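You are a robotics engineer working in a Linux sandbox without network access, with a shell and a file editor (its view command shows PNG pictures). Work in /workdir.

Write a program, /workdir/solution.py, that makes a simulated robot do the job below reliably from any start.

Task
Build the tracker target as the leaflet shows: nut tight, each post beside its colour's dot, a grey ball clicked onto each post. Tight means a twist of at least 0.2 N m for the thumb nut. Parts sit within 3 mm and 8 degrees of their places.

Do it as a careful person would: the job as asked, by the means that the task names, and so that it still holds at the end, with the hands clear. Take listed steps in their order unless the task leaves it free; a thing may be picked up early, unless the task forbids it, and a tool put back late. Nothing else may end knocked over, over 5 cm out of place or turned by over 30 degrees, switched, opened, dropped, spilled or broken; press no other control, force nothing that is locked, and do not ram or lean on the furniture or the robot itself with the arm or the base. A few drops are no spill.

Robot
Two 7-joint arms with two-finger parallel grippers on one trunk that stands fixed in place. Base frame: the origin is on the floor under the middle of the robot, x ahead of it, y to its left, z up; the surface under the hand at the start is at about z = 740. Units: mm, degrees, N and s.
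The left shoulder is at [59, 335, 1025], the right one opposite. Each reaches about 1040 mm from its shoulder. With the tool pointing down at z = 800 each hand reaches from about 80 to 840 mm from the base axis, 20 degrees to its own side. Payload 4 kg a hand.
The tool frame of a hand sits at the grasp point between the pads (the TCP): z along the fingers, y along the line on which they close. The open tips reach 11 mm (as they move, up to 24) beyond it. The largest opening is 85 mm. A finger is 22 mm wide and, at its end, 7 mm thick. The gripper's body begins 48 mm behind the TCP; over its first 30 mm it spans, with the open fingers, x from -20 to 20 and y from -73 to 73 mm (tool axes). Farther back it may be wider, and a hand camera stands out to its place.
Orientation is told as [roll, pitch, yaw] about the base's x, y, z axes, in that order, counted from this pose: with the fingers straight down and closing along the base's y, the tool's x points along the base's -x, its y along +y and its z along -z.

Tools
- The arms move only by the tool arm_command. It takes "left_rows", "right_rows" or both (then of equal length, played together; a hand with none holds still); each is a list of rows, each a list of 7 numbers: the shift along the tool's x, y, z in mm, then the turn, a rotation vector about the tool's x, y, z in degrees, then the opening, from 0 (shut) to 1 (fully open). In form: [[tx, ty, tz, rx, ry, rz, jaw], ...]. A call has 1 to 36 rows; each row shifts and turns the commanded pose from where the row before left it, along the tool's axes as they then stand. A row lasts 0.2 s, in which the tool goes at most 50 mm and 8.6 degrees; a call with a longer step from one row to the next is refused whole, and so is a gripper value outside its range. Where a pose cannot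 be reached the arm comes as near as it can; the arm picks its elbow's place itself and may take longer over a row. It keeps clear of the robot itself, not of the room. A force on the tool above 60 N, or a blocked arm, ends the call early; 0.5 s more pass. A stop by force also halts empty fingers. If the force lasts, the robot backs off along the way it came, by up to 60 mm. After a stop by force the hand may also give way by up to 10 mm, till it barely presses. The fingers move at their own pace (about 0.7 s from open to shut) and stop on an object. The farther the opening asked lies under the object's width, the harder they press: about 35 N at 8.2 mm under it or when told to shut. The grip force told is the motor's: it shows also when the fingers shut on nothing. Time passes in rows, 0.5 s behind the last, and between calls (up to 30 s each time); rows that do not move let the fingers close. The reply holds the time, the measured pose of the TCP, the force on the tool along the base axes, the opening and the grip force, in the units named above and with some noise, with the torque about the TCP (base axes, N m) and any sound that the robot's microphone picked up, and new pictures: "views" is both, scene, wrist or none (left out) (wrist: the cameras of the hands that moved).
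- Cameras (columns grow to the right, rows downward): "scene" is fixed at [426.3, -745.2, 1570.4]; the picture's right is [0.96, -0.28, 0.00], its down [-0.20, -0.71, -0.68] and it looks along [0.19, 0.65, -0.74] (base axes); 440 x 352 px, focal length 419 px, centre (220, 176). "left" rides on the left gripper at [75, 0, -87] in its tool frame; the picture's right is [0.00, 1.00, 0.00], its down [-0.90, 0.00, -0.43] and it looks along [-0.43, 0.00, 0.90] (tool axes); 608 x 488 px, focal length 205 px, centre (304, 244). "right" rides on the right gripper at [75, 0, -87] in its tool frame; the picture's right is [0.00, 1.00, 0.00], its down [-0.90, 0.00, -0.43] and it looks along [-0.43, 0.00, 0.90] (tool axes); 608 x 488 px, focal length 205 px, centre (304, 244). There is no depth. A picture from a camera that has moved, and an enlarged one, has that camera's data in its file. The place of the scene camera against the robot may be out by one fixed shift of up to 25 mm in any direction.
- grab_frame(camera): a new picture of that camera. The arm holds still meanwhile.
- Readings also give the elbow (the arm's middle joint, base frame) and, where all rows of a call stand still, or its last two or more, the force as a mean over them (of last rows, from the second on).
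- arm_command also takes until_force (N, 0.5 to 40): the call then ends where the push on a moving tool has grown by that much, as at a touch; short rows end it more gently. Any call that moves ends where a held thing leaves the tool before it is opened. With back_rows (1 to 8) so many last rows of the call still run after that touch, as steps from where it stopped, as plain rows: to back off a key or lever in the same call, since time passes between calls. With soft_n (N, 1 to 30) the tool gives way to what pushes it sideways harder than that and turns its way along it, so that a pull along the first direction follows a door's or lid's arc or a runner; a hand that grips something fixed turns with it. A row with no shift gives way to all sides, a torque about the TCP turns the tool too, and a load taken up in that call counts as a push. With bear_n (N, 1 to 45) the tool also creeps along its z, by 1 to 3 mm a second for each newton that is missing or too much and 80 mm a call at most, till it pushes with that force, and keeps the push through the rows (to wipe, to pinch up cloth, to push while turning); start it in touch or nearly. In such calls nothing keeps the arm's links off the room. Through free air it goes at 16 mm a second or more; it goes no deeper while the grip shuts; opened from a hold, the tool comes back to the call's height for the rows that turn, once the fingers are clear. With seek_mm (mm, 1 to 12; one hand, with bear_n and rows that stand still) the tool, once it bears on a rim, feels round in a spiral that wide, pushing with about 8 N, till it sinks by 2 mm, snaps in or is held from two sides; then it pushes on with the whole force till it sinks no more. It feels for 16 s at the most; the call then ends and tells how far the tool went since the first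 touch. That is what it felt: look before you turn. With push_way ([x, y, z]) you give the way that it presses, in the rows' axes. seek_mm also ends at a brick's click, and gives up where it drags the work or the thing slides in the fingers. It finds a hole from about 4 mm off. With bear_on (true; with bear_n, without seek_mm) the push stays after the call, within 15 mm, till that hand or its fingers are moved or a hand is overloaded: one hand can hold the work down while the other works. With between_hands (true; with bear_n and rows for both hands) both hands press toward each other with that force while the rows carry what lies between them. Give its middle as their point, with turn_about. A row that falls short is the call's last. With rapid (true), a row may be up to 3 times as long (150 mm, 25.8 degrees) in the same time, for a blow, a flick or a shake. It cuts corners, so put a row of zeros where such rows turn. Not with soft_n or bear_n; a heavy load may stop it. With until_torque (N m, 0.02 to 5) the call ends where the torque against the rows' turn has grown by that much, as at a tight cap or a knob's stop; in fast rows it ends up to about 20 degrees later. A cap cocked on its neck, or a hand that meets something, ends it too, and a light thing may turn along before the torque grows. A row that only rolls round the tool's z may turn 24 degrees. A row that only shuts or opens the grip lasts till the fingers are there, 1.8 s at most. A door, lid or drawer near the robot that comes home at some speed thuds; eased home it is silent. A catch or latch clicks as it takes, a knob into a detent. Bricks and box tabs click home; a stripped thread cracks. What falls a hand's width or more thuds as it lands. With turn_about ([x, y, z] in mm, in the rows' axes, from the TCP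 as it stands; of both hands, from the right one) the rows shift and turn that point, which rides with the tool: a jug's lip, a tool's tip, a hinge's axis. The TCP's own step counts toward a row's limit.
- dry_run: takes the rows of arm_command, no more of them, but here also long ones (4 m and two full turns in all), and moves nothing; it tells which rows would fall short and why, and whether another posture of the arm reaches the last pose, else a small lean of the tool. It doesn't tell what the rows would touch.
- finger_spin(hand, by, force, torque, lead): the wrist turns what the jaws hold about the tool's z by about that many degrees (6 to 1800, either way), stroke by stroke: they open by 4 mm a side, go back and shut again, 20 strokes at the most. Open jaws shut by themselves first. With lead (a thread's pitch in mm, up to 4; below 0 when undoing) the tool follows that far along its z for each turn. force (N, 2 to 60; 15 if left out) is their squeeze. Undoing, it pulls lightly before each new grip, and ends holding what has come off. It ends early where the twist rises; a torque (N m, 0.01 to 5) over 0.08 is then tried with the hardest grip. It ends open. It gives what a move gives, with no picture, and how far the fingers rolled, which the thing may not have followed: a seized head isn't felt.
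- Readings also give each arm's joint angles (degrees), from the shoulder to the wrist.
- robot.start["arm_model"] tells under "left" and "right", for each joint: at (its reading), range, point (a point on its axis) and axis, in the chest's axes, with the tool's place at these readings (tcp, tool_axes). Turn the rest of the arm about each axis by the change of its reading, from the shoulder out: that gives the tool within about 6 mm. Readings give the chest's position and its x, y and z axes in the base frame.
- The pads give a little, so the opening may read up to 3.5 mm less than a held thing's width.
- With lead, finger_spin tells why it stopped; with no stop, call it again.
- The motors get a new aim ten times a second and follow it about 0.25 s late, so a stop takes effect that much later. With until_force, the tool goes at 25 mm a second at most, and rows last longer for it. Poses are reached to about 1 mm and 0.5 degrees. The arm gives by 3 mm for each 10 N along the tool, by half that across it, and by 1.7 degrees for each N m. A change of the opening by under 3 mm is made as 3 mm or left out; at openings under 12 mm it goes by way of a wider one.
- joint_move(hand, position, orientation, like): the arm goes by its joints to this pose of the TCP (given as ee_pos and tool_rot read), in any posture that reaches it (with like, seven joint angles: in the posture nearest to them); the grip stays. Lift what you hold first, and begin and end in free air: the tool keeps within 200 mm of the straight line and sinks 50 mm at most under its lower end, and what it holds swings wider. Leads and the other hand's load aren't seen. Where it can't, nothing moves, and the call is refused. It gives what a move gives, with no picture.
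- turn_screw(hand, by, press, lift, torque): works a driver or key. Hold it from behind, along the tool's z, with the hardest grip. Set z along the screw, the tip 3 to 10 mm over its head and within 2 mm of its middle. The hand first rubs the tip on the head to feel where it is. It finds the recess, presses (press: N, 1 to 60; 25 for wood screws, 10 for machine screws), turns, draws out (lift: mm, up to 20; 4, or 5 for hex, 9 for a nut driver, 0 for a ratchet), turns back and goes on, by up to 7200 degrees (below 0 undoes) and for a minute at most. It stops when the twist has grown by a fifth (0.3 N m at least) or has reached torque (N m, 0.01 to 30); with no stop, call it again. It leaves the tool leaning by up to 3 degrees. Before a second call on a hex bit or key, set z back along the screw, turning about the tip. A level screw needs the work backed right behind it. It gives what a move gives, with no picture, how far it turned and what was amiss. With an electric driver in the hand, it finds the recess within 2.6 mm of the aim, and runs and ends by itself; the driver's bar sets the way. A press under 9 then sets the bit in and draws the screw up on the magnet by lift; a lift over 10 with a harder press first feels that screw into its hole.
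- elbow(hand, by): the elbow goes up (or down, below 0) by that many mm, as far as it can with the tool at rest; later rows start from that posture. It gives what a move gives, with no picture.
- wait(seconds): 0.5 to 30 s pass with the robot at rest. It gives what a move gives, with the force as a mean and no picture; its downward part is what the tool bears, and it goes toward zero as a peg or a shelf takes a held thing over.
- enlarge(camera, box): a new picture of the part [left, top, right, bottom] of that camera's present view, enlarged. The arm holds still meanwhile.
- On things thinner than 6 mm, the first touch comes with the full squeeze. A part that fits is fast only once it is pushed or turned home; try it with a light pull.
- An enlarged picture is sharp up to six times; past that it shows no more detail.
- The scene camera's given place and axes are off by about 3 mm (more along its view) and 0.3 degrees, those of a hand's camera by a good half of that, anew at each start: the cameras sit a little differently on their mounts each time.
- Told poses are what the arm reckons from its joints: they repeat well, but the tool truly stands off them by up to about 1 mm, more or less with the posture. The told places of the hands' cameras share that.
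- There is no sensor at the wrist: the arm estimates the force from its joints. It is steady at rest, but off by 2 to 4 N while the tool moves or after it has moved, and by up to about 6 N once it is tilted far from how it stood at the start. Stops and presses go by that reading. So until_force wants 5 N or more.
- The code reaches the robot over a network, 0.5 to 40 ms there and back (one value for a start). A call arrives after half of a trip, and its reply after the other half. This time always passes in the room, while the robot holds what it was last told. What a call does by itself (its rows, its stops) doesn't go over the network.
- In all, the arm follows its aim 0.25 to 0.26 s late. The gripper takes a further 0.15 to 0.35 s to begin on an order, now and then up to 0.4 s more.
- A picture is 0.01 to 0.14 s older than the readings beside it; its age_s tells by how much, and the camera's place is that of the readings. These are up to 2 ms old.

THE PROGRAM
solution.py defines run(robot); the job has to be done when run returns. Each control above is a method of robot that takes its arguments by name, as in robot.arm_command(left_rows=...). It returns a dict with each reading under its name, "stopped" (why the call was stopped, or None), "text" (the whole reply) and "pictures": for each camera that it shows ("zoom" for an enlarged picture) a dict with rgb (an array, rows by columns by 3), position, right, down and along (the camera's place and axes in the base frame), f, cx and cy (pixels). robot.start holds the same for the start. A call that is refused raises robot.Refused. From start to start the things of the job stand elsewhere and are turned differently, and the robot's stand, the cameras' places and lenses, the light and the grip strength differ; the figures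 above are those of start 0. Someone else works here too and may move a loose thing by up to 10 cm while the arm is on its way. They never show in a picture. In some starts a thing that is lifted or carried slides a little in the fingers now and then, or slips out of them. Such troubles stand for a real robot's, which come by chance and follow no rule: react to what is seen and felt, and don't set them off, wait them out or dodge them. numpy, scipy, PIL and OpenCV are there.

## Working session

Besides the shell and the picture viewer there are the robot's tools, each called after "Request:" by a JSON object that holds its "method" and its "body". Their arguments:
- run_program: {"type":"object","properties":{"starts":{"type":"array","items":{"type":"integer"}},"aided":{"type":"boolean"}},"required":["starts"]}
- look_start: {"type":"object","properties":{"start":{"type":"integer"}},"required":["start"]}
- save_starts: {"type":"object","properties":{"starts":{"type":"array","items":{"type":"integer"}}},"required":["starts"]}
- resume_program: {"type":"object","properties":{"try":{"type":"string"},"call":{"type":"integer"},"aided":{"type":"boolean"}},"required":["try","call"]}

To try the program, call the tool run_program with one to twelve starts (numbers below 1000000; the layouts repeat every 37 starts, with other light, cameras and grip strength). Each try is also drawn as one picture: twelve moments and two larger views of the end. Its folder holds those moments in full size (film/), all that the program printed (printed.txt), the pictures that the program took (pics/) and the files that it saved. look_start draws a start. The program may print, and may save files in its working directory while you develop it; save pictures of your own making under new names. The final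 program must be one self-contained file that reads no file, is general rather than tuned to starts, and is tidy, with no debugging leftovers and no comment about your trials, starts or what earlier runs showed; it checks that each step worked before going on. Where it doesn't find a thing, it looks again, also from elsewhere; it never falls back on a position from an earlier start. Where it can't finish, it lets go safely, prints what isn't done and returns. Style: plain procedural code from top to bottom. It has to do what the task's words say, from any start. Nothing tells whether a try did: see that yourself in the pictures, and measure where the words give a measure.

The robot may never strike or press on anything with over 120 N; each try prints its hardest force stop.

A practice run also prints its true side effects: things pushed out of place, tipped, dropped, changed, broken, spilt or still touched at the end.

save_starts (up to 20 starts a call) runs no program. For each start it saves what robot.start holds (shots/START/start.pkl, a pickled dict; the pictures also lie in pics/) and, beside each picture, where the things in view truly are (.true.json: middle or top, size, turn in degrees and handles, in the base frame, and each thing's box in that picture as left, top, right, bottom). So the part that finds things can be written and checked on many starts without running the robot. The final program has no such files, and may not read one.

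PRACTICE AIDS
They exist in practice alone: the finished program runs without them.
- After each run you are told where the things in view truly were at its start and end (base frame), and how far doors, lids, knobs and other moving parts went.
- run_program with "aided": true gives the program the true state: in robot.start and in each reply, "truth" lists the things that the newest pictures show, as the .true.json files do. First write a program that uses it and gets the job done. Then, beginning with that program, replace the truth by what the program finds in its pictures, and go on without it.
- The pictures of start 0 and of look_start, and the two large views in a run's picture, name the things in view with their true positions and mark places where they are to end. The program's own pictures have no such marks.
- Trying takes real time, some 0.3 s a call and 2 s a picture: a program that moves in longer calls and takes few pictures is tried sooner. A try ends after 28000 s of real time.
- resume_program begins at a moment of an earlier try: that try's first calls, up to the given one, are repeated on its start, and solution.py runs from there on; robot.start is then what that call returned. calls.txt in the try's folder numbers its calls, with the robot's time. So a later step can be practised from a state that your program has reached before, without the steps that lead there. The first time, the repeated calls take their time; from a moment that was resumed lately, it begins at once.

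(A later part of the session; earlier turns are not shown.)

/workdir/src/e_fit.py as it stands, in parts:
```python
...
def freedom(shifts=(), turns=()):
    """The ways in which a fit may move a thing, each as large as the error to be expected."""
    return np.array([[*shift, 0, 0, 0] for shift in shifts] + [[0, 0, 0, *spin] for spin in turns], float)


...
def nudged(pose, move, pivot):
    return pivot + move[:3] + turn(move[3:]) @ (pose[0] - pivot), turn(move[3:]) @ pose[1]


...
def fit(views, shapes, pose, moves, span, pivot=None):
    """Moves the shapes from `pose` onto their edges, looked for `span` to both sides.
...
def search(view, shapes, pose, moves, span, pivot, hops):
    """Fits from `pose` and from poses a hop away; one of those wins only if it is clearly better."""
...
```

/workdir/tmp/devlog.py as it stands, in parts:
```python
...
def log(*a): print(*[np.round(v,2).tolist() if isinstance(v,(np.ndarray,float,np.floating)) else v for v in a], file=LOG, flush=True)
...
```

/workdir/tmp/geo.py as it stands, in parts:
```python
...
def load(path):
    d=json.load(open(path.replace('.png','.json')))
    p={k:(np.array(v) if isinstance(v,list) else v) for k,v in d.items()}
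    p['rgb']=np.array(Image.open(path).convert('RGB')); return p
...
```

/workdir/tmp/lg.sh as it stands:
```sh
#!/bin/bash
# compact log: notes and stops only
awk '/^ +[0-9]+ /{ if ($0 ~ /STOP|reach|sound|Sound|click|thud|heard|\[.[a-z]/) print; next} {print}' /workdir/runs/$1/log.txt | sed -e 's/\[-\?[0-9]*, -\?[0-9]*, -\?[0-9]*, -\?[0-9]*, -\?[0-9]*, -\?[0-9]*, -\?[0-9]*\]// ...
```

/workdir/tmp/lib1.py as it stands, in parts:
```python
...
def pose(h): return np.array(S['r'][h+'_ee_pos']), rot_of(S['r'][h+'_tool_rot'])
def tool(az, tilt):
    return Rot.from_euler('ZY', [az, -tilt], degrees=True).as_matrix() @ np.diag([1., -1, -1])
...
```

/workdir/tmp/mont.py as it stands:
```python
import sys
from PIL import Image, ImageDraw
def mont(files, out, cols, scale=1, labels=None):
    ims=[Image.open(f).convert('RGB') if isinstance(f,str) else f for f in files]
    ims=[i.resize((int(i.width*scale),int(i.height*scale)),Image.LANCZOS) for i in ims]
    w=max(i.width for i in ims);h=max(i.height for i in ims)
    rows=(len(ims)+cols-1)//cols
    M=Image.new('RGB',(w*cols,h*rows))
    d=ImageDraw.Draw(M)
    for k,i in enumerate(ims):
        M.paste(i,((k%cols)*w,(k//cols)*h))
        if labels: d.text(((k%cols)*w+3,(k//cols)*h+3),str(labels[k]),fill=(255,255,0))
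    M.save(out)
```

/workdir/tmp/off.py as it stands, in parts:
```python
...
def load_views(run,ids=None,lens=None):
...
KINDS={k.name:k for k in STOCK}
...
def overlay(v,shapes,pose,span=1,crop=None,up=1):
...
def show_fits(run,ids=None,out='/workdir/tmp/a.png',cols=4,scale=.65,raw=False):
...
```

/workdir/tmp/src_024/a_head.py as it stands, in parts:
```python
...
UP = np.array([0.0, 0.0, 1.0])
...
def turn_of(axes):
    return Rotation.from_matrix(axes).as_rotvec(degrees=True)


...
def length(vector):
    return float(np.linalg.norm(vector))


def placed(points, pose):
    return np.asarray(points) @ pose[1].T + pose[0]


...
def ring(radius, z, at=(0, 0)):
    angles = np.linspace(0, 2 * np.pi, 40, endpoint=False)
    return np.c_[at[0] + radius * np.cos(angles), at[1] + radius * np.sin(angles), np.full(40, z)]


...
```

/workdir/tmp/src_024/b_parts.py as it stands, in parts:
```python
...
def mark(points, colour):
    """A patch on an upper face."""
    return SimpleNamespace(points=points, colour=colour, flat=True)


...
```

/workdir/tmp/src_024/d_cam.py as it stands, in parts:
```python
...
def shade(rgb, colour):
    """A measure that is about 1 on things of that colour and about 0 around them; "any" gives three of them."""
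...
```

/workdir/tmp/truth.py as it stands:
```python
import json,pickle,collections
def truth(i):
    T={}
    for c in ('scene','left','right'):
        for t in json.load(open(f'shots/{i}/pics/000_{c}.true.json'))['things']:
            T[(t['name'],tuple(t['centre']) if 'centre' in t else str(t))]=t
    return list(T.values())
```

```bash
cd /workdir; cp -r src tmp/src_025; tmp/lg.sh 025_start40 190 | grep -v 'arm_c.*touch"\]$' | grep -n -E "^(TROUBLE|RETRY|PLAN ball|close [0-9]* ball|target)" | head -50; grep '^survey' runs/025_start40/log.txt | cut -c1-300 | sed -n 2,6p
```

```text
65:target [-0 0 0] [0 0 -0.84]
128:PLAN ball on the red post on the star [458.63 -335.4 740] right 0 0 5 True [540.43 -66.31 815]
129:close 309 ball [458.5 -335.79 740] [-0.13 -0.39 0] True [0.95 0.95]
139:PLAN ball on the blue post on the star [411.67 -412.45 740] right 0.04 -15 0 True [532.62 -194.72 835]
140:close 330 ball [411.53 -412.98 740] [-0.14 -0.53 0] True [0.9 0.9]
150:PLAN ball on the blue post on the star [588.14 -445.02 748] right 0.04 0 5 True [622.74 -90.21 835]
151:close 349 ball [587.94 -444.71 748] [-0.21 0.31 0] True [0.15]
152:TROUBLE the ball is not where it was seen
156:target [0 0 0] [0 0 0]
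159:PLAN ball on the blue post on the star [588.21 -445.34 748] right 0.04 0 5 True [622.74 -90.21 835]
160:close 390 ball [587.8 -444.42 748] [-0.41 0.92 0] True [0.14]
161:TROUBLE the ball is not where it was seen
165:target [-0 0 0] [0 0 0.01]
168:PLAN ball on the blue post on the star [544.57 -490.32 748] right 0.03 -15 5 True [622.72 -90.2 835]
169:close 429 ball [544.11 -489.78 748] [-0.46 0.54 0] True [0.94]
179:PLAN ball on the green post on the star [421.17 -497.96 740] right 0 -30 5 True [609.39 -219.51 855]
180:close 452 ball [420.72 -498.87 740] [-0.45 -0.91 0] True [0.95 0.95]
190:PLAN ball on the red post on the bar [588.22 -395.32 748] right 0.01 0 5 True [524.24 -137.42 861]
191:close 473 ball [587.39 -394.69 748] [-0.82 0.63 0] True [0.95]
201:PLAN ball on the green post on the bar [587.93 -445.62 748] right 0 -15 5 True [633.44 -150.39 901]
202:close 496 ball [587.59 -445.12 748] [-0.34 0.5 0] True [0.16]
203:TROUBLE the ball is not where it was seen
207:target [0 0 0] [0 0 0.01]
210:PLAN ball on the green post on the bar [588.19 -445 748] right 0 -15 5 True [633.44 -150.38 901]
211:close 535 ball [587.64 -445.06 748] [-0.54 -0.05 0] True [0.16]
212:TROUBLE the ball is not where it was seen
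216:target [0 0 0] [0 0 0.02]
219:PLAN ball on the green post on the bar [587.97 -445.25 748] right 0 -15 5 True [633.45 -150.35 901]
220:close 574 ball [587.72 -444.92 748] [-0.25 0.33 0] True [0.17]
221:TROUBLE the ball is not where it was seen
225:target [0 -0 0] [0 0 -0.01]
228:PLAN ball on the green post on the bar [588.05 -445.64 748] right 0 -15 5 True [633.45 -150.36 901]
229:close 613 ball [587.69 -444.92 748] [-0.36 0.72 0] True [0.18]
230:TROUBLE the ball is not where it was seen
234:target [0 0 0] [0 0 -0.01]
237:PLAN ball on the green post on the bar [588.13 -445.1 748] right 0 -15 5 True [633.44 -150.37 901]
238:close 652 ball [587.7 -445.06 748] [-0.43 0.04 0] True [0.18]
239:TROUBLE the ball is not where it was seen
243:target [0 0 0] [0 0 0.01]
246:PLAN ball on the green post on the bar [587.87 -445.14 748] right 0 -15 5 True [633.45 -150.36 901]
247:close 691 ball [587.67 -444.71 748] [-0.2 0.43 0] True [0.17]
248:TROUBLE the ball is not where it was seen
252:target [0 -0 0] [0 0 -0.01]
255:PLAN ball on the green post on the bar [588.08 -445.87 748] right 0 -15 5 True [633.44 -150.37 901]
256:close 732 ball [587.53 -444.65 748] [-0.55 1.22 0] True [0.17]
257:TROUBLE the ball is not where it was seen
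261:target [0 0 0] [0 0 -0]
264:PLAN ball on the green post on the bar [588.21 -444.86 748] right 0 -15 5 True [633.44 -150.37 901]
265:close 771 ball [587.65 -445.03 748] [-0.56 -0.17 0] True [0.17]
266:TROUBLE the ball is not where it was seen
survey [('ball', [588.0, -445.0, 748.0], np.True_), ('ball', [545.0, -490.0, 748.0], np.True_), ('ball', [588.0, -395.0, 748.0], np.True_), ('ball', [421.0, -498.0, 740.0], np.True_)]
survey [('ball', [545.0, -490.0, 748.0], np.True_), ('ball', [421.0, -498.0, 740.0], np.True_), ('ball', [588.0, -395.0, 748.0], np.True_), ('ball', [588.0, -446.0, 748.0], np.True_)]
survey [('ball', [588.0, -445.0, 748.0], np.True_)]
survey [('ball', [588.0, -445.0, 748.0], np.True_)]
survey [('ball', [588.0, -446.0, 748.0], np.True_)]
```

```bash
cd /workdir; cat > tmp/t1.py <<'E'
exec(open('/workdir/tmp/off.py').read())
V=load_views('025_start40',[348,349,429,473])
mont([Image.fromarray(v.raw) for v in V]+[Image.fromarray((255*np.clip(shade(v.rgb,'grey'),0,1)).astype(np.uint8)).convert('RGB') for v in V],'tmp/a.png',4,.6,[v.id for v in V]*2)
for v in V: print(v.id,v.raw[244,304],np.round(v.rgb[244,304],2))
E
python tmp/t1.py
```

```text
348 [20 19 16] [0.24 0.23 0.22]
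349 [161 156 148] [2.26 2.3  2.39]
429 [152 146 141] [1.35 1.37 1.35]
473 [117 114 105] [1.24 1.24 1.19]
```

View /workdir/tmp/a.png

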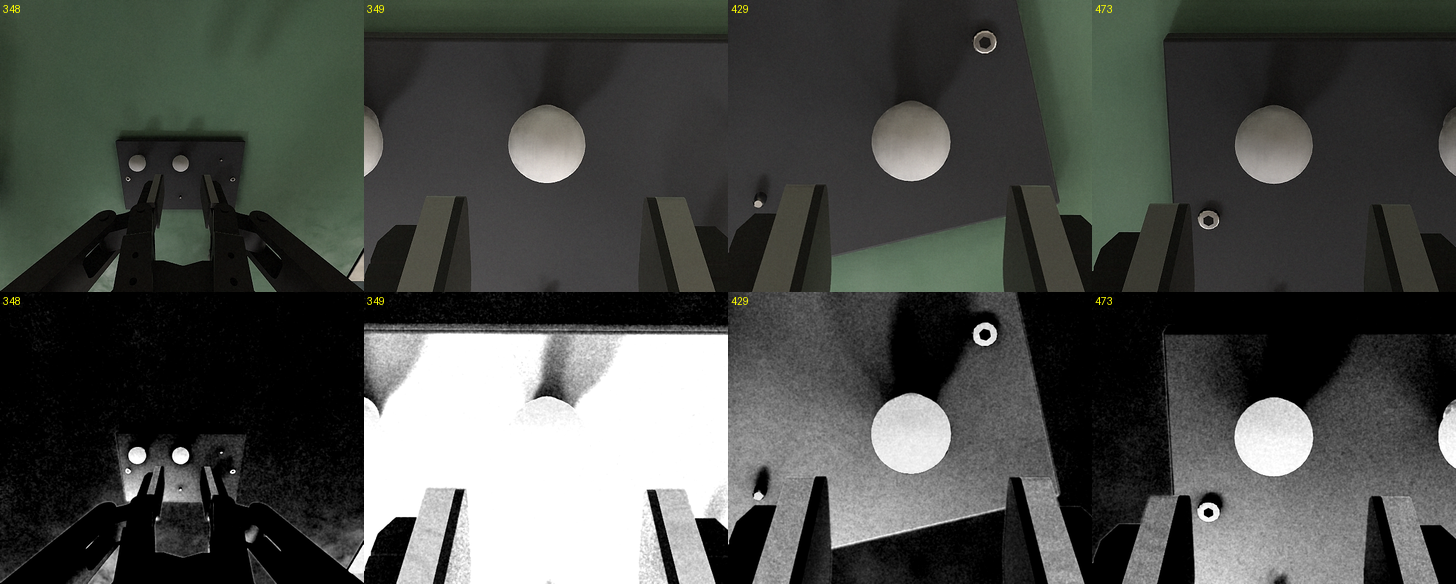

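```bash
cd /workdir; tmp/lg.sh 025_start53 210 | grep -v 'arm_c.*touch"\]$' | grep -v "search" | awk '/PLAN blue post on the star/{f=1} /PLAN ball/{f=0} f' | head -120
```

```text
PLAN blue post on the star [587 353.99 744] left 0.15 45 0 True [531.33 5.17 780]
close 237 blue post [586.63 354.46 744] [-0.37 0.47 0] True [0.7 0.7]
load 247 blue post 0.78 [-0.07 -0.08 -0.22] [-0 -0.34 -0]
measure 248 0.87 156.17 [0.69 -0.18 0] [0 0 0]
over [0.31 -0.22 12.68]
down [0.11 0.28 -0.62]
measure 259 0.88 60.42 [-0.07 -0.08 0] [0 0 0]
PLAN blue post on the star [533.05 354.06 744] left 0 0 5 True [620.72 110.3 780]
close 262 blue post [532.82 354.77 744] [-0.23 0.71 0] True [0.77 0.77]
  270 arm_c l 728.6 [551.7 319.8 887.6] -2.7 4.8 F [1.3 -1.2 -2.2] w 0 26.9   ['STOP:stopped in row 5 (left hand): the held thing left the tool; the commanded pose is now the measured one']
TROUBLE the blue post is no longer between the fingers
base 0.8
measure 303 0.92 342.75 [-0.07 0.28 0] [0 0 0.02]
target [0 0 0] [0 0 0.02]
measure 305 0.88 182.37 [-0.25 0.05 0] [0 0 -0.01]
PLAN blue post on the star [539.02 339.26 744] left 0 0 5 True [620.7 110.32 780]
close 310 blue post [533.63 341.85 744] [-5.39 2.59 0] True [0.36 0.53]
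load 317 blue post 0.56 [0.36 -0.17 -0.21] [-0 1.47 -0]
measure 318 0.7 127.37 [0.6 -0.26 0] [0 0 0]
over [-0.2 0.15 12.56]
down [-0.4 0.25 -0.14]
  323 arm_c l 858.8 [620.2 110.3 838.8] -15.4 3.5 F [2 -2 -0.6] w 23.6 0.2   ['heard: thud']
measure 326 0.02 1.17 [-0.98 1.75 0] [0 0 0]
measure 328 0.16 10.62 [-1.19 4.02 0] [0 0 0]
measure 330 0.17 10.63 [-3.21 -3.41 0] [0 0 0]
measure 332 0.06 4.35 [1.82 1.13 0] [0 0 0]
measure 334 0.02 1.78 [1.9 3.38 0] [0 0 0]
base 0.82
measure 370 0.92 343.97 [0.15 0.58 0] [0 0 -0.01]
target [0 0 0] [0 0 -0.01]
measure 372 0.87 176.45 [-0.12 0.34 0] [0 0 -0]
TROUBLE the blue post has come off its seat
base 0.76
measure 409 0.91 341.42 [0.01 0.43 0] [0 0 -0.02]
target [0 0 0] [0 0 -0.02]
measure 411 0.87 181.53 [-0.19 0.2 0] [0 0 0.03]
PLAN blue post on the star [599.53 132.72 746] left 7.23 -52.4 50 True [620.73 110.29 780]
close 417 blue post [600.67 132.36 746] [1.15 -0.36 0] False [0.83 0.82]
load 426 blue post 0.68 [-0.27 -0.49 0.45] [0 -1.65 0]
measure 427 0.57 96.46 [0.86 -0.84 0] [0 0 0]
over [-0.35 0.04 12.55]
down [-0.45 -0.36 -0.05]
measure 436 0.62 55.42 [-0.72 -0.81 0] [0 0 0]
PLAN green post on the star [585.56 305.02 744] left 0 0 5 True [608.24 -19.1 780]
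close 439 green post [586.82 304.83 744] [1.26 -0.19 0] True [0.61 0.62]
load 446 green post 0.88 [-0.13 0.2 -0.1] [0 -0.32 -0]
measure 447 0.9 144.14 [0.52 -0.13 0] [0 0 0]
over [-0.19 0.37 12.9]
down [0.31 0.17 -0.3]
measure 456 0.79 57.38 [0.35 -0.32 0] [0 0 0]
PLAN red post on the bar [560.57 260.26 746] left 5.32 -90.91 0 False [430.51 311.25 746]
close 459 red post [561.54 260.4 746] [0.98 0.14 0] False [0.84 0.83]
load 468 red post 0.78 [-0.24 0.16 -0.63] [-0 0.54 0]
PLAN red post on the bar [430.51 311.25 746] left 2.87 -30 -45 True [522.6 62.8 826]
close 476 red post [429.47 311.39 746] [-1.04 0.14 0] False [0.8 0.77]
load 483 red post 0.72 [1.37 -0.71 -0.94] [0 7.54 -0]
measure 484 0.64 75.94 [0.64 -0.58 0] [0 0 0]
over [0.17 0.53 13.24]
down [0.59 0.46 7.31]
RETRY
load 492 red post 0.76 [0.41 0.39 -1.25] [0 2.4 -0]
measure 493 0.74 115 [0.84 -0.47 0] [0 0 0]
over [-0.32 -0.01 12.62]
down [0.99 -0.48 6.02]
RETRY
load 502 red post 0.82 [-0.08 -0.72 -0.21] [0 0.19 -0]
measure 503 0.73 116.1 [0.72 -0.75 0] [0 0 0]
over [0.97 -0.69 12.59]
down [1.77 -0.79 5.49]
measure 511 0.05 3.16 [-2.32 0.68 0] [0 0 0]
measure 513 0.05 3.94 [6.95 2.96 0] [0 0 0]
measure 515 0.02 1.31 [-2.02 1.38 0] [0 0 0]
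measure 517 0.01 0.81 [0.22 -0.24 0] [0 0 0]
measure 519 0.08 5.59 [-2.84 -6.01 0] [0 0 0]
base 0.78
measure 553 0.91 312.15 [0.08 0.4 0] [0 0 0.01]
target [0 0 0] [0 0 0.01]
measure 555 0.87 179.55 [-0.1 0.17 0] [0 0 -0.01]
TROUBLE the red post has come off its seat
base 0.82
measure 590 0.9 310.17 [-0.19 0.51 0] [0 0 0]
target [0 0 0] [0 0 0]
measure 592 0.87 179.63 [-0.31 0.32 0] [0 0 -0.02]
PLAN red post on the bar [531.02 -94.66 746] right 4.73 -223.87 0 False [427.5 -300 746]
close 596 red post [531.26 -96.84 746] [0.24 -2.18 0] False [0.77 0.77]
load 604 red post 0.75 [0.36 0.21 -0.89] [0 -1.1 0]
PLAN red post on the bar [427.5 -300 746] right 2.03 0 -45 True [522.6 62.82 826]
close 612 red post [427.81 -300.21 746] [0.31 -0.21 0] False [0.77 0.76]
load 621 red post 0.51 [-0.63 -0.83 -1.44] [0 -0.33 -0]
measure 622 0.68 84.22 [-0.49 -0.9 0] [0 0 0]
over [0.13 0.05 12.76]
down [0.77 0.28 -2.18]
measure 630 0.76 55.34 [-0.02 -0.07 0] [0 0 0]
PLAN green post on the bar [586.07 404.92 744] left 0.01 15 5 True [631.8 49.74 826]
close 637 green post [586.42 404.56 744] [0.35 -0.36 0] True [0.64 0.64]
load 645 green post 0.72 [0.31 -0.13 -0.2] [0 0.26 -0]
measure 646 0.73 117.1 [0.57 -0.46 0] [0 0 0]
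over [0.39 -0.36 11.4]
down [0.06 -0.24 -0.4]
measure 653 0.67 48.87 [-0.26 -0.12 0] [0 0 0]
```

```bash
cd /workdir; cat > tmp/t1.py <<'E'
exec(open('/workdir/tmp/off.py').read())
show_fits('025_start53',[310,317,318,326,468,476,483,492,502,503,511,621],cols=4,scale=.62)
E
python tmp/t1.py; sed -n '/^close 310/,/^measure 326/p' runs/025_start53/log.txt | cut -c1-150 | head -20
```

```text
close 310 blue post [533.63, 341.85, 744.0] [-5.39, 2.59, 0.0] True [0.36, 0.53]
  311 arm_c l 836.3 [532.9, 341.4, 832.0] -0.1 4.8 F [1.0, -2.2, 0.7] w 24.0 0.0 [21, 37, 35, 104, -32, 43, 30]  
  312 arm_c l 838.6 [533.0, 341.7, 802.6] -0.1 4.8 F [1.9, -2.0, 1.0] w 24.0 0.1 [19, 40, 32, 105, -34, 38, 32] {'until_force': 8} 
  313 arm_c l 841.0 [533.0, 341.6, 802.7] -0.2 5.0 F [1.3, -1.5, 0.7] w 12.0 33.0 [20, 40, 32, 106, -34, 38, 32]  
  314 arm_c l 842.3 [533.8, 341.9, 816.5] -0.2 5.0 F [1.5, -3.0, -2.0] w 12.0 32.9 [20, 38, 33, 105, -32, 40, 31]  
  315 arm_c l 844.2 [533.1, 341.7, 857.1] -0.1 5.0 F [1.3, -1.5, -2.1] w 12.0 33.2 [23, 35, 37, 103, -29, 46, 28]  
  316 arm_c l 849.6 [603.3, 115.0, 861.4] -15.4 5.0 F [0.8, -2.3, 0.4] w 12.0 33.5 [40, 46, 34, 78, -28, 58, 13]  
   search 0.56 17.91 22.42 
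load 317 blue post 0.56 [0.36, -0.17, -0.21] [-0.0, 1.47, -0.0]
   search 0.7 127.37 127.54 
measure 318 0.7 127.37 [0.6, -0.26, 0.0] [0.0, 0.0, 0.0]
  319 arm_c l 851.0 [620.4, 110.3, 862.6] -15.4 3.5 F [0.4, -1.2, -1.3] w 12.0 32.8 [38, 49, 33, 72, -27, 63, 12]  
  320 arm_c l 852.5 [621.4, 109.8, 851.3] -15.4 3.5 F [0.3, -1.2, 0.2] w 12.0 33.0 [38, 49, 33, 72, -28, 62, 12]  
  321 arm_c l 853.6 [620.4, 110.3, 851.5] -15.4 3.5 F [1.5, -1.3, -0.2] w 12.0 32.8 [38, 49, 33, 72, -28, 61, 12]  
over [-0.2, 0.15, 12.56]
  322 arm_c l 856.3 [620.2, 110.4, 838.8] -15.4 3.5 F [1.7, -1.8, -0.1] w 12.0 32.6 [38, 50, 32, 73, -28, 60, 12] {'until_force': 7} ["STOP:stopped in
down [-0.4, 0.25, -0.14]
  323 arm_c l 858.8 [620.2, 110.3, 838.8] -15.4 3.5 F [2.0, -2.0, -0.6] w 23.6 0.2 [38, 50, 32, 73, -28, 60, 12]  ['heard: thud']
  324 arm_c l 860.0 [620.1, 110.7, 859.2] -15.4 3.6 F [-0.2, -1.3, -0.9] w 23.6 0.0 [38, 49, 33, 72, -27, 62, 12]  
  325 arm_c l 861.7 [620.3, 110.8, 893.2] -15.4 3.5 F [1.6, -1.7, -1.9] w 23.6 0.1 [38, 46, 33, 69, -25, 67, 10]  
```

View /workdir/tmp/a.png

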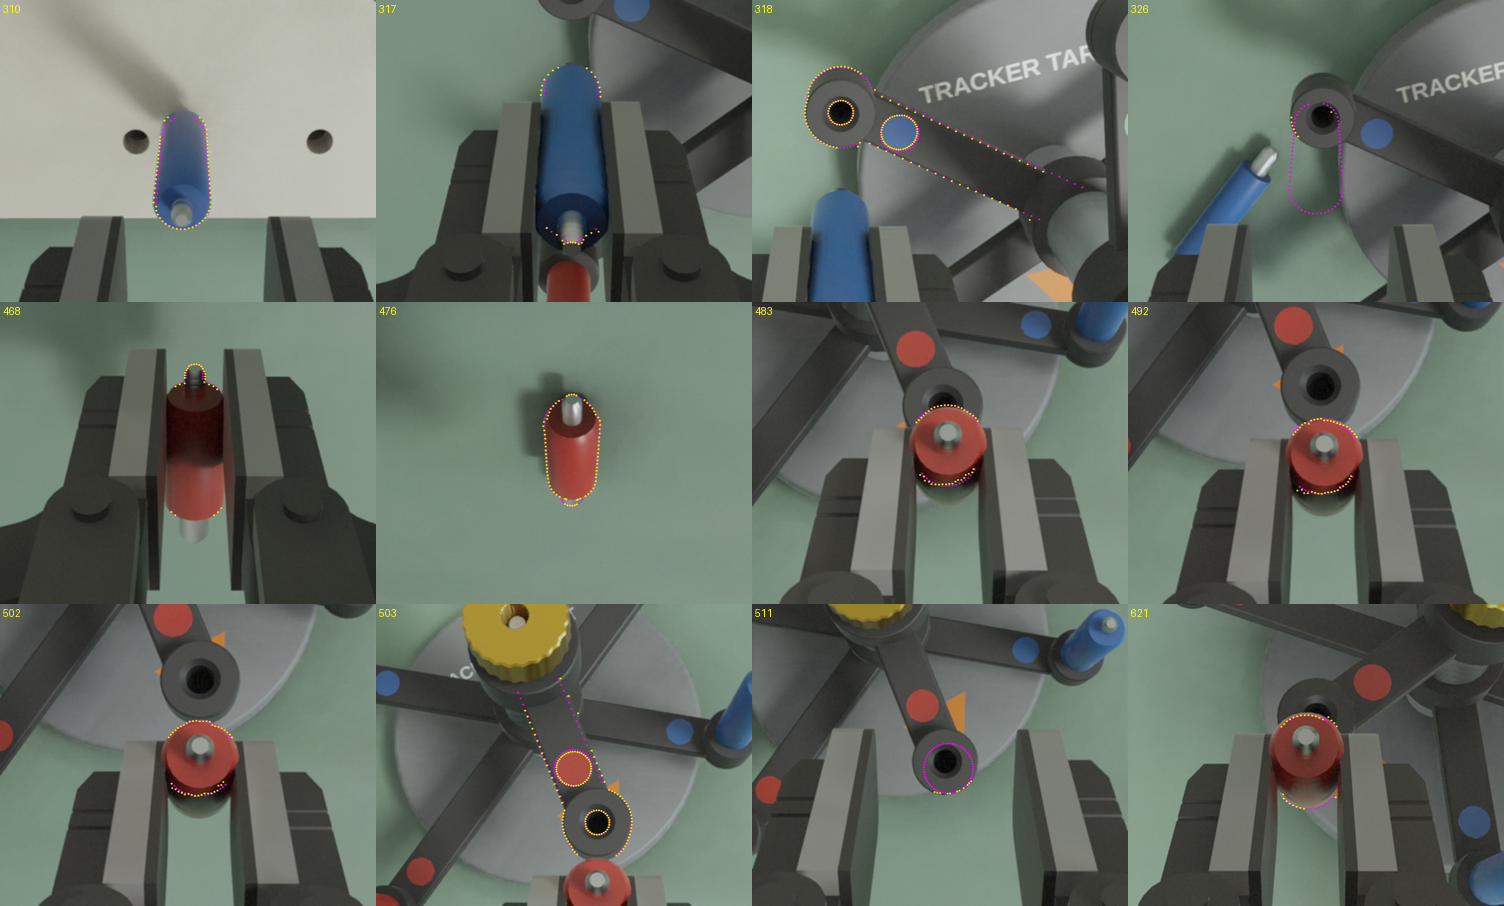

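```bash
cd /workdir; cat > tmp/t_stats.py <<'E'
import sys,re,ast,glob,numpy as np
D={};
for f in sorted(sum([glob.glob(f'/workdir/runs/{r}*/log.txt') for r in sys.argv[1:]],[])):
    run=f.split('/')[-2]; L=open(f).read().split('\n'); kind=None; prev=''
    for i,l in enumerate(L):
        if l.startswith('load'):
            kind=re.match(r'load \d+ ([a-z ]+) ',l).group(1); v=[np.array(ast.literal_eval(x)) for x in re.findall(r'\[.*?\]',l)]
            share=float(re.search(r' (\d\.\d+) ',l).group(1))
            if abs(v[0]).max()>1.5 or abs(v[1]).max()>2 or 'FAR' in L[i-1] or share<.45: print(run,l,'|',L[i-1].strip())
        if l.startswith('down'):
            v=ast.literal_eval(l[5:]); nxt=next(x for x in L[i+1:] if x.startswith(('RETRY','measure','TROUBLE','grip')))
            D.setdefault((kind.split()[-1],nxt.startswith('RETRY')),[]).append(v[2])
for k,v in sorted(D.items()): print(k,len(v),np.round(np.percentile(v,[0,10,50,90,100]),1))
E
python tmp/t_stats.py 025; tmp/lg.sh 025_start53 210 | grep -v 'arm_c.*touch"\]$' | grep -v "search" | awk '/PLAN ball on the green post on the bar/{f=1} f' | head -60
```

```text
025_start40 load 297 green post 0.89 [-0.29, 0.01, 1.71] [-0.0, 0.04, 0.0] | search 0.89 30.26 29.46
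025_start53 load 163 bar 0.75 [-1.17, -1.58, -4.21] [-0.03, -4.4, 0.04] | search 0.75 167.71 169.48
025_start53 load 483 red post 0.72 [1.37, -0.71, -0.94] [0.0, 7.54, -0.0] | search 0.72 31.82 31.96
025_start53 load 492 red post 0.76 [0.41, 0.39, -1.25] [0.0, 2.4, -0.0] | search 0.76 32.65 36.77
025_start53 load 824 ball 0.77 [0.18, 0.25, 0.34] [0.0, -2.07, 0.0] | search 0.77 35.21 34.38
('ball', False) 35 [0.  0.4 1.2 1.9 2.6]
('ball', True) 6 [4.9 5.1 5.4 5.6 5.8]
('bar', False) 6 [-1.  -1.  -0.1  0.3  0.4]
('nut', False) 6 [4.8 5.  6.2 6.5 6.7]
('post', False) 38 [-2.2 -0.8 -0.1  1.1  5.5]
('post', True) 2 [6.  6.1 6.7 7.2 7.3]
('spacer', False) 12 [-0.4 -0.2 -0.1  0.9  1.2]
('star', False) 6 [-1.2 -1.2 -0.8  1.6  3.5]
PLAN ball on the green post on the bar [461.59 -11.82 740] left 0 -45 5 True [631.8 49.74 901]
close 778 ball [462.34 -12.21 740] [0.76 -0.39 0] True [0.96 0.96]
load 789 ball 0.89 [-0.31 0.16 -0.83] [-0 0.65 -0]
measure 790 0.73 53.28 [0.3 -0.73 0] [-0.31 -0.48 -0]
over [-0.1 -0.65 9.17]
down [0.87 -0.79 5.47]
RETRY
load 800 ball 0.68 [-0.1 0.29 0.08] [-0 -1.6 -0]
measure 801 0.67 48.69 [0.51 -0.37 0] [-0.18 -0.62 0]
over [0.11 -0.31 9.16]
down [1.11 -0.11 5.26]
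RETRY
load 810 ball 0.66 [-0.14 -0.02 0.02] [-0 -1.9 0]
measure 811 0.71 51.54 [0.57 -0.52 0] [-0.25 -0.56 -0]
over [0.53 -0.76 8.39]
down [1.3 -0.86 5.3]
RETRY
load 817 ball 0.7 [-0.08 -0.05 -0.11] [-0 -1.89 0]
measure 818 0.71 51.59 [0.56 -0.47 0] [-0.32 -0.56 -0]
over [-1.61 1.08 9.11]
down [-1.66 1.41 4.91]
RETRY
load 824 ball 0.77 [0.18 0.25 0.34] [0 -2.07 0]
measure 825 0.69 50.3 [0.75 -0.33 0] [0.32 -0.28 0]
over [0.53 1.47 9.02]
down [1.45 1.11 5.43]
RETRY
load 832 ball 0.78 [-0.12 -0 0.01] [-0 -1.28 0]
measure 833 0.68 49.47 [0.56 -0.3 0] [0.26 -0.28 0]
over [-0.55 -1.45 9.09]
down [-0.13 -1.72 5.8]
RETRY
TROUBLE the ball doesn't go onto its seat
load 843 ball 0.86 [0.04 -0.34 -0.42] [0 -0.56 0]
base 0.73
measure 886 0.92 314.33 [0.08 0.2 0] [0 0 0]
target [0 0 0] [0 0 0]
measure 888 0.84 140.02 [-0.12 0.07 0] [0 0 -0.05]
PLAN ball on the green post on the bar [459.94 -15.48 740] left 0 -45 5 True [631.8 49.74 901]
close 894 ball [460.51 -15.46 740] [0.57 0.02 0] True [0.95 0.95]
load 904 ball 0.91 [0.09 0.12 -0.68] [0 0.64 -0]
measure 905 0.72 52.71 [0.58 -0.45 0] [-0.32 -0.54 0]
over [0.47 0.21 7.92]
down [0.52 0.04 0.42]
  909 arm_c l 2088 [632.9 49.7 932.6] -30.6 5 F [1.7 -2.1 0.2] w 18.8 32.8  u18 ["STOP:touch" 'heard: snap']
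measure 913 0.93 67.56 [0.19 0.07 0] [0 0 0]
measure 920 0.95 63.93 [-0.06 0.26 0] [0 0 0]
measure 921 0.93 67.72 [-0.32 0.25 0] [0 0 0]
measure 922 0.96 67.83 [0.28 0.68 0] [0 0 0]
measure 923 0.95 72.35 [0.14 0.33 0] [0 0 0]
measure 924 0.96 69.94 [-0.19 -0.2 0] [0 0 0]
measure 925 0.96 75.98 [-0.22 0.38 0] [0 0 0]
```

```bash
cd /workdir; cat > tmp/t1.py <<'E'
exec(open('/workdir/tmp/off.py').read())
show_fits('025_start53',[163,778,789,790,800,832,843,894,904,905,426,621],cols=4,scale=.62)
E
python tmp/t1.py; sed -n '/^close 778/,/^load 800/p' runs/025_start53/log.txt | cut -c1-150 | head -30
```

```text
close 778 ball [462.34, -12.21, 740.0] [0.76, -0.39, 0.0] True [0.96, 0.96]
  779 arm_c l 1849.9 [458.8, -12.1, 803.0] -45.0 4.8 F [2.3, -2.1, -0.4] w 30.8 0.1 [63, 46, 37, 95, -38, 46, 35]  
  780 arm_c l 1851.0 [462.3, -11.4, 802.5] -44.9 4.9 F [1.0, -1.9, -0.5] w 30.8 0.1 [62, 46, 37, 94, -38, 47, 36]  
  781 arm_c l 1852.2 [461.8, -12.4, 802.2] -45.2 4.9 F [0.8, -2.2, 0.2] w 30.8 0.0 [62, 46, 37, 94, -38, 47, 36]  
  782 arm_c l 1853.3 [462.4, -11.7, 802.4] -45.2 4.9 F [0.8, -2.5, -0.2] w 30.8 0.0 [62, 46, 37, 94, -38, 46, 36]  
  783 arm_c l 1854.4 [461.4, -11.6, 801.6] -44.9 5.1 F [2.0, -0.7, -1.0] w 30.8 0.1 [62, 46, 37, 95, -38, 46, 36]  
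  784 arm_c l 1856.7 [461.9, -11.7, 771.5] -44.9 5.1 F [0.7, -1.7, 1.3] w 30.8 0.0 [61, 49, 35, 95, -41, 43, 38] {'until_force': 8} 
  785 arm_c l 1859.0 [461.9, -11.7, 771.5] -44.9 5.1 F [0.7, -1.7, 1.3] w 18.8 32.7 [61, 49, 35, 95, -41, 43, 38]  
  786 arm_c l 1860.4 [461.8, -11.2, 786.1] -44.9 5.1 F [1.1, -1.4, -1.6] w 18.8 32.9 [62, 47, 36, 95, -40, 44, 37]  
  787 arm_c l 1862.3 [461.4, -11.7, 826.1] -44.9 5.1 F [1.6, -1.5, -1.4] w 18.8 32.6 [63, 44, 38, 94, -36, 49, 34]  
  788 arm_c l 1867.5 [615.0, 59.8, 952.0] -30.6 5.5 F [1.4, -1.0, -1.5] w 18.8 32.8 [45, 46, 45, 63, -34, 76, 25]  
   search 0.89 51.01 52.77 
load 789 ball 0.89 [-0.31, 0.16, -0.83] [-0.0, 0.65, -0.0]
   search 0.73 53.28 53.68 
measure 790 0.73 53.28 [0.3, -0.73, 0.0] [-0.31, -0.48, -0.0]
  791 arm_c l 1868.9 [630.8, 50.6, 952.9] -30.5 5.0 F [0.4, -0.5, 0.7] w 18.4 32.3 [43, 49, 44, 56, -34, 80, 23]  
  792 arm_c l 1870.4 [630.8, 50.7, 941.6] -30.6 5.0 F [2.3, -1.1, 0.8] w 18.4 32.4 [43, 50, 44, 57, -34, 78, 23]  
  793 arm_c l 1871.5 [631.4, 48.8, 942.2] -30.6 4.2 F [3.4, -1.7, 0.8] w 18.4 32.9 [43, 50, 44, 56, -34, 79, 22]  
  794 arm_c l 1872.7 [631.2, 50.1, 942.5] -30.5 4.2 F [2.2, -0.3, -0.9] w 18.4 32.6 [43, 50, 44, 56, -34, 80, 23]  
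  795 arm_c l 1873.8 [631.0, 50.1, 942.5] -30.6 4.7 F [1.9, -1.8, -0.4] w 18.4 32.5 [43, 50, 44, 57, -34, 79, 23]  
  796 arm_c l 1874.9 [631.3, 48.6, 942.5] -30.1 4.2 F [1.3, -0.7, -0.6] w 18.4 32.1 [44, 51, 45, 56, -35, 80, 22]  
over [-0.1, -0.65, 9.17]
  797 arm_c l 1876.6 [632.1, 48.5, 938.8] -30.1 4.5 F [1.4, -0.7, 0.5] w 18.4 32.9 [44, 50, 45, 56, -34, 79, 22] {'until_force': 7} ["STOP:stopped in 
down [0.87, -0.79, 5.47]
RETRY
  798 arm_c l 1878.4 [631.1, 49.4, 953.5] -30.9 4.4 F [1.8, -2.1, -1.1] w 18.4 32.9 [43, 50, 44, 55, -34, 81, 23]  
  799 arm_c l 1880.6 [615.8, 59.2, 953.8] -30.9 4.4 F [1.7, -1.6, 0.8] w 18.4 33.1 [45, 47, 44, 60, -33, 78, 24]  
   search 0.68 34.48 39.8 
load 800 ball 0.68 [-0.1, 0.29, 0.08] [-0.0, -1.6, -0.0]
```

View /workdir/tmp/a.png

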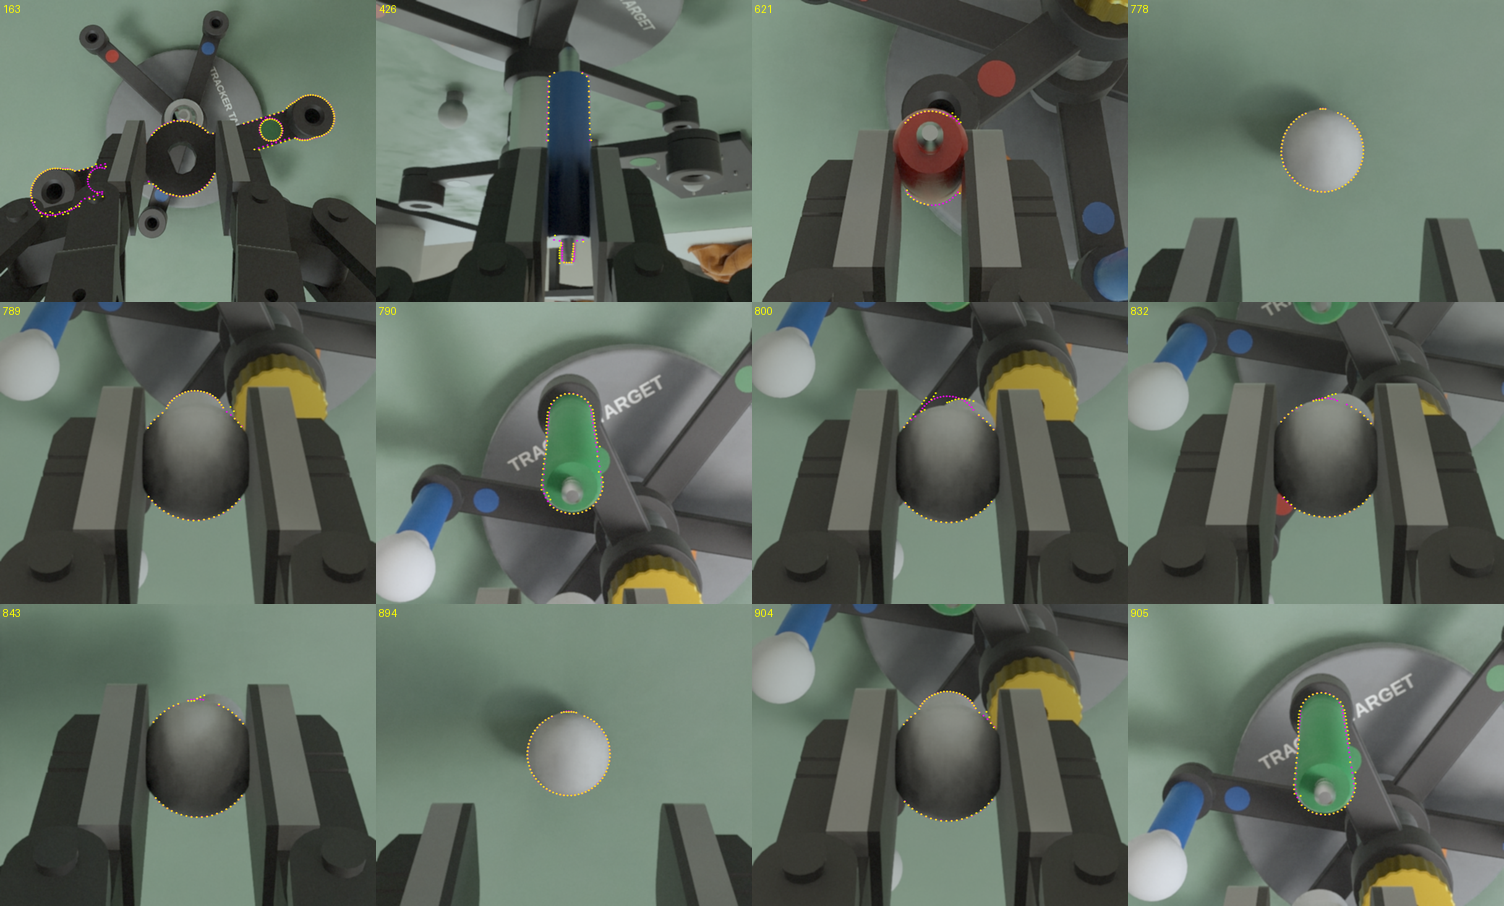

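```bash
cd /workdir; cat > tmp/t_endon.py <<'E'
exec(open('/workdir/tmp/off.py').read())
import re,ast
log=lambda *a:None
C=[]
for run in sorted(os.path.basename(os.path.dirname(f)) for f in glob.glob('runs/02[0-9]*/fits.pkl')):
    L=[l for l in open(f'runs/{run}/log.txt') if re.match(r'load \d+ \w+ post',l)]
    if not L: continue
    F={f['id']:f for f in pickle.load(open(f'runs/{run}/fits.pkl','rb'))}
    for l in L:
        i=int(l.split()[1]); f=F[i]; kind=KINDS[' '.join(l.split()[2:4])]; hold=f['pose']; grip=placed([0,0,kind.grip],hold)
        ray=f['eye']-grip; c=ray@hold[1][:,2]/length(ray)
        if c>0.9:
            v=load_views(run,[i])[0]; v.eye,v.axes=f['eye'],f['axes']; v.hidden=np.unpackbits(f['hidden']).reshape(v.hidden.shape)
            C.append((run,i,kind,v,hold,c))
ims=[];lab=[]
for run,i,kind,v,hold,c in C:
    grip=placed([0,0,kind.grip],hold); down=-UP@v.tool[1]; top=kind.height-6
    sh=[mark(ring(5.9,top-2),kind.colour),kind.shapes[2]]
    moves=freedom([*0.7*np.eye(3),1.5*down],[[0,1.5,0]])
    out=[]
    for tip in (0,5,-5):
        r=fit([v],sh,nudged(hold,np.array([0,0,0,0,tip,0.]),grip),moves,3,grip)
        out.append(f"{np.round(v.tool[1]@(placed([0,0,kind.grip],r.pose)-grip),1)} {turn_of(r.pose[1]@hold[1].T)[1]:.1f} s{r.share:.2f}")
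        if tip==0: ims.append(overlay(v,sh,r.pose,.8,crop=300)); lab.append(i)
    pitch=np.degrees(np.arctan2(hold[1][0,2],-hold[1][2,2]))
    print(run,i,kind.name,f'{c:.3f} pitch {pitch:.1f}',' | '.join(out))
mont(ims,'tmp/a.png',5,1,lab)
E
python tmp/t_endon.py
```

```text
024_start16 307 red post 0.982 pitch 43.9 [-0.4  0.1  0.1] -4.0 s0.53 | [-0.4 -0.  -0.4] 3.0 s0.42 | [-0.1  0.   0.4] -6.5 s0.61
024_start16 309 red post 0.975 pitch 45.5 [-0.2  0.2  1.1] -0.3 s0.71 | [ 0.1 -0.   0.5] 1.5 s0.68 | [-0.4  0.3  1.3] -1.7 s0.70
024_start16 364 red post 0.982 pitch 44.1 [-0.4  0.1  0.1] -3.6 s0.50 | [-0.3 -0.2 -0.4] 4.1 s0.39 | [ 0.1 -0.2  0.5] -6.4 s0.59
024_start16 366 red post 0.976 pitch 45.6 [-0.1  0.1  0.4] -0.5 s0.66 | [ 0.2 -0.   0.6] 1.9 s0.64 | [-0.3  0.2 -1.2] -3.6 s0.66
024_start16 419 red post 0.982 pitch 44.2 [-0.2  0.3  0.1] -3.2 s0.48 | [-0.2  0.5 -0.4] 3.8 s0.39 | [0.  0.  0.5] -6.3 s0.58
024_start16 421 red post 0.976 pitch 45.6 [-0.4  0.2  1.4] -0.5 s0.72 | [-0.   0.1  1.3] 1.9 s0.65 | [-0.6  0.2  0.2] -2.7 s0.73
024_start5 376 blue post 0.980 pitch 44.4 [-0.1 -0.5  0.1] -2.7 s0.46 | [ 0.  -0.4 -0.3] 3.8 s0.52 | [ 0.2 -0.2  0.5] -5.9 s0.55
024_start5 379 blue post 0.977 pitch 45.1 [-0.4 -0.4 -1. ] -1.7 s0.74 | [-0.1 -0.7 -1.4] 1.6 s0.66 | [-0.3 -0.6 -2.7] -6.5 s0.61
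024_start5 397 green post 0.928 pitch 15.3 [-0.1  0.6 -0.9] 4.1 s0.58 | [-0.1  0.2 -1.2] 6.1 s0.65 | [-0.1  0.3  0.1] -4.9 s0.56
024_start5 399 green post 0.929 pitch 15.4 [ 0.1  0.1 -0.2] 2.2 s0.59 | [ 0.2  0.1 -0.1] 3.2 s0.60 | [-0.   0.3  0.2] -4.7 s0.52
024_start5 446 green post 0.930 pitch 15.3 [-0.1 -0.2 -0.9] 3.4 s0.56 | [ 0.1 -0.3 -0.7] 5.9 s0.63 | [-0.  -0.3  0.3] -4.7 s0.62
024_start5 448 green post 0.930 pitch 15.3 [-0.1  0.  -0.3] 1.8 s0.61 | [-0.1 -0.  -0.7] 5.6 s0.66 | [-0.2 -0.   0.4] -4.8 s0.52
024_start8 313 green post 0.925 pitch 15.5 [-0.2 -0.4 -0.9] 4.3 s0.60 | [-0.2 -0.3 -1.1] 5.8 s0.62 | [-0.1 -0.1  0.1] -4.2 s0.53
024_start8 315 green post 0.925 pitch 15.5 [-0.2 -0.  -0.2] 1.5 s0.52 | [-0.1  0.  -0.5] 4.2 s0.53 | [-0.1  0.1  0.6] -5.5 s0.47
024_start8 451 red post 0.956 pitch 48.8 [-0.2 -0.1  0.2] -4.0 s0.58 | [-0.3 -0.4 -0.3] 0.3 s0.41 | [-0.1 -0.1  0.3] -5.1 s0.59
024_start8 453 red post 0.956 pitch 48.8 [ 0.3  0.4 -1.8] -3.8 s0.65 | [ 0.6  0.6 -2.3] -1.7 s0.61 | [ 0.2  0.3 -1.7] -5.0 s0.66
024_start8 475 green post 0.924 pitch 15.4 [ 0.2  0.6 -1. ] 4.3 s0.61 | [ 0.1  0.4 -1.3] 6.0 s0.61 | [ 0.1  0.6 -0.3] -4.3 s0.56
024_start8 477 green post 0.924 pitch 15.3 [ 0.   0.4 -0.7] 2.0 s0.62 | [ 0.1  0.2 -0.8] 5.0 s0.64 | [0.2 0.3 0.6] -5.5 s0.52
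025_start38 240 green post 0.957 pitch 20.4 [-0.2  0.2 -0.7] 3.8 s0.51 | [-0.1  0.1 -0.8] 5.0 s0.55 | [-0.1  0.1  0.5] -6.0 s0.46
025_start38 291 green post 0.958 pitch 20.4 [ 0.2  0.2 -0.4] 4.1 s0.62 | [ 0.3  0.2 -0.3] 5.0 s0.65 | [-0.   0.5  0.3] -4.2 s0.53
025_start40 297 green post 0.931 pitch 15.2 [ 0.   0.3 -0.1] 2.0 s0.61 | [ 0.1  0.3 -0.2] 3.2 s0.64 | [-0.3 -0.1 -0.3] -0.8 s0.56
025_start43 302 green post 0.959 pitch 20.4 [-0.1  0.1 -1.1] 3.9 s0.66 | [ 0.1  0.  -0.7] 4.9 s0.64 | [-0.4  0.2 -1. ] 1.9 s0.59
025_start43 349 green post 0.955 pitch 20.0 [-0.1  0.  -0.6] 3.7 s0.67 | [-0.  -0.  -0.7] 4.7 s0.67 | [-0.4  0.1 -0.5] 1.2 s0.53
025_start53 483 red post 0.996 pitch 37.2 [0.  0.  0.3] -0.5 s0.60 | [ 0.5 -0.3 -0.8] 3.6 s0.60 | [-0.9  0.7  2.5] -5.6 s0.71
025_start53 492 red post 0.999 pitch 34.8 [-0.1 -0.5 -1. ] -1.7 s0.63 | [ 0.3 -0.3 -0.6] 3.4 s0.69 | [-0.4 -0.1  0.3] -5.8 s0.58
025_start53 502 red post 0.999 pitch 34.6 [ 0.  -0.2 -1.5] -1.6 s0.61 | [ 0.4 -0.3 -0. ] 5.1 s0.63 | [-0.4  0.1  0.1] -6.0 s0.60
025_start53 621 red post 0.976 pitch 45.2 [ 0.  -0.2  0.5] -1.9 s0.65 | [0.6 0.1 0.1] 2.5 s0.58 | [-0.3 -0.3  0.2] -4.3 s0.63
```

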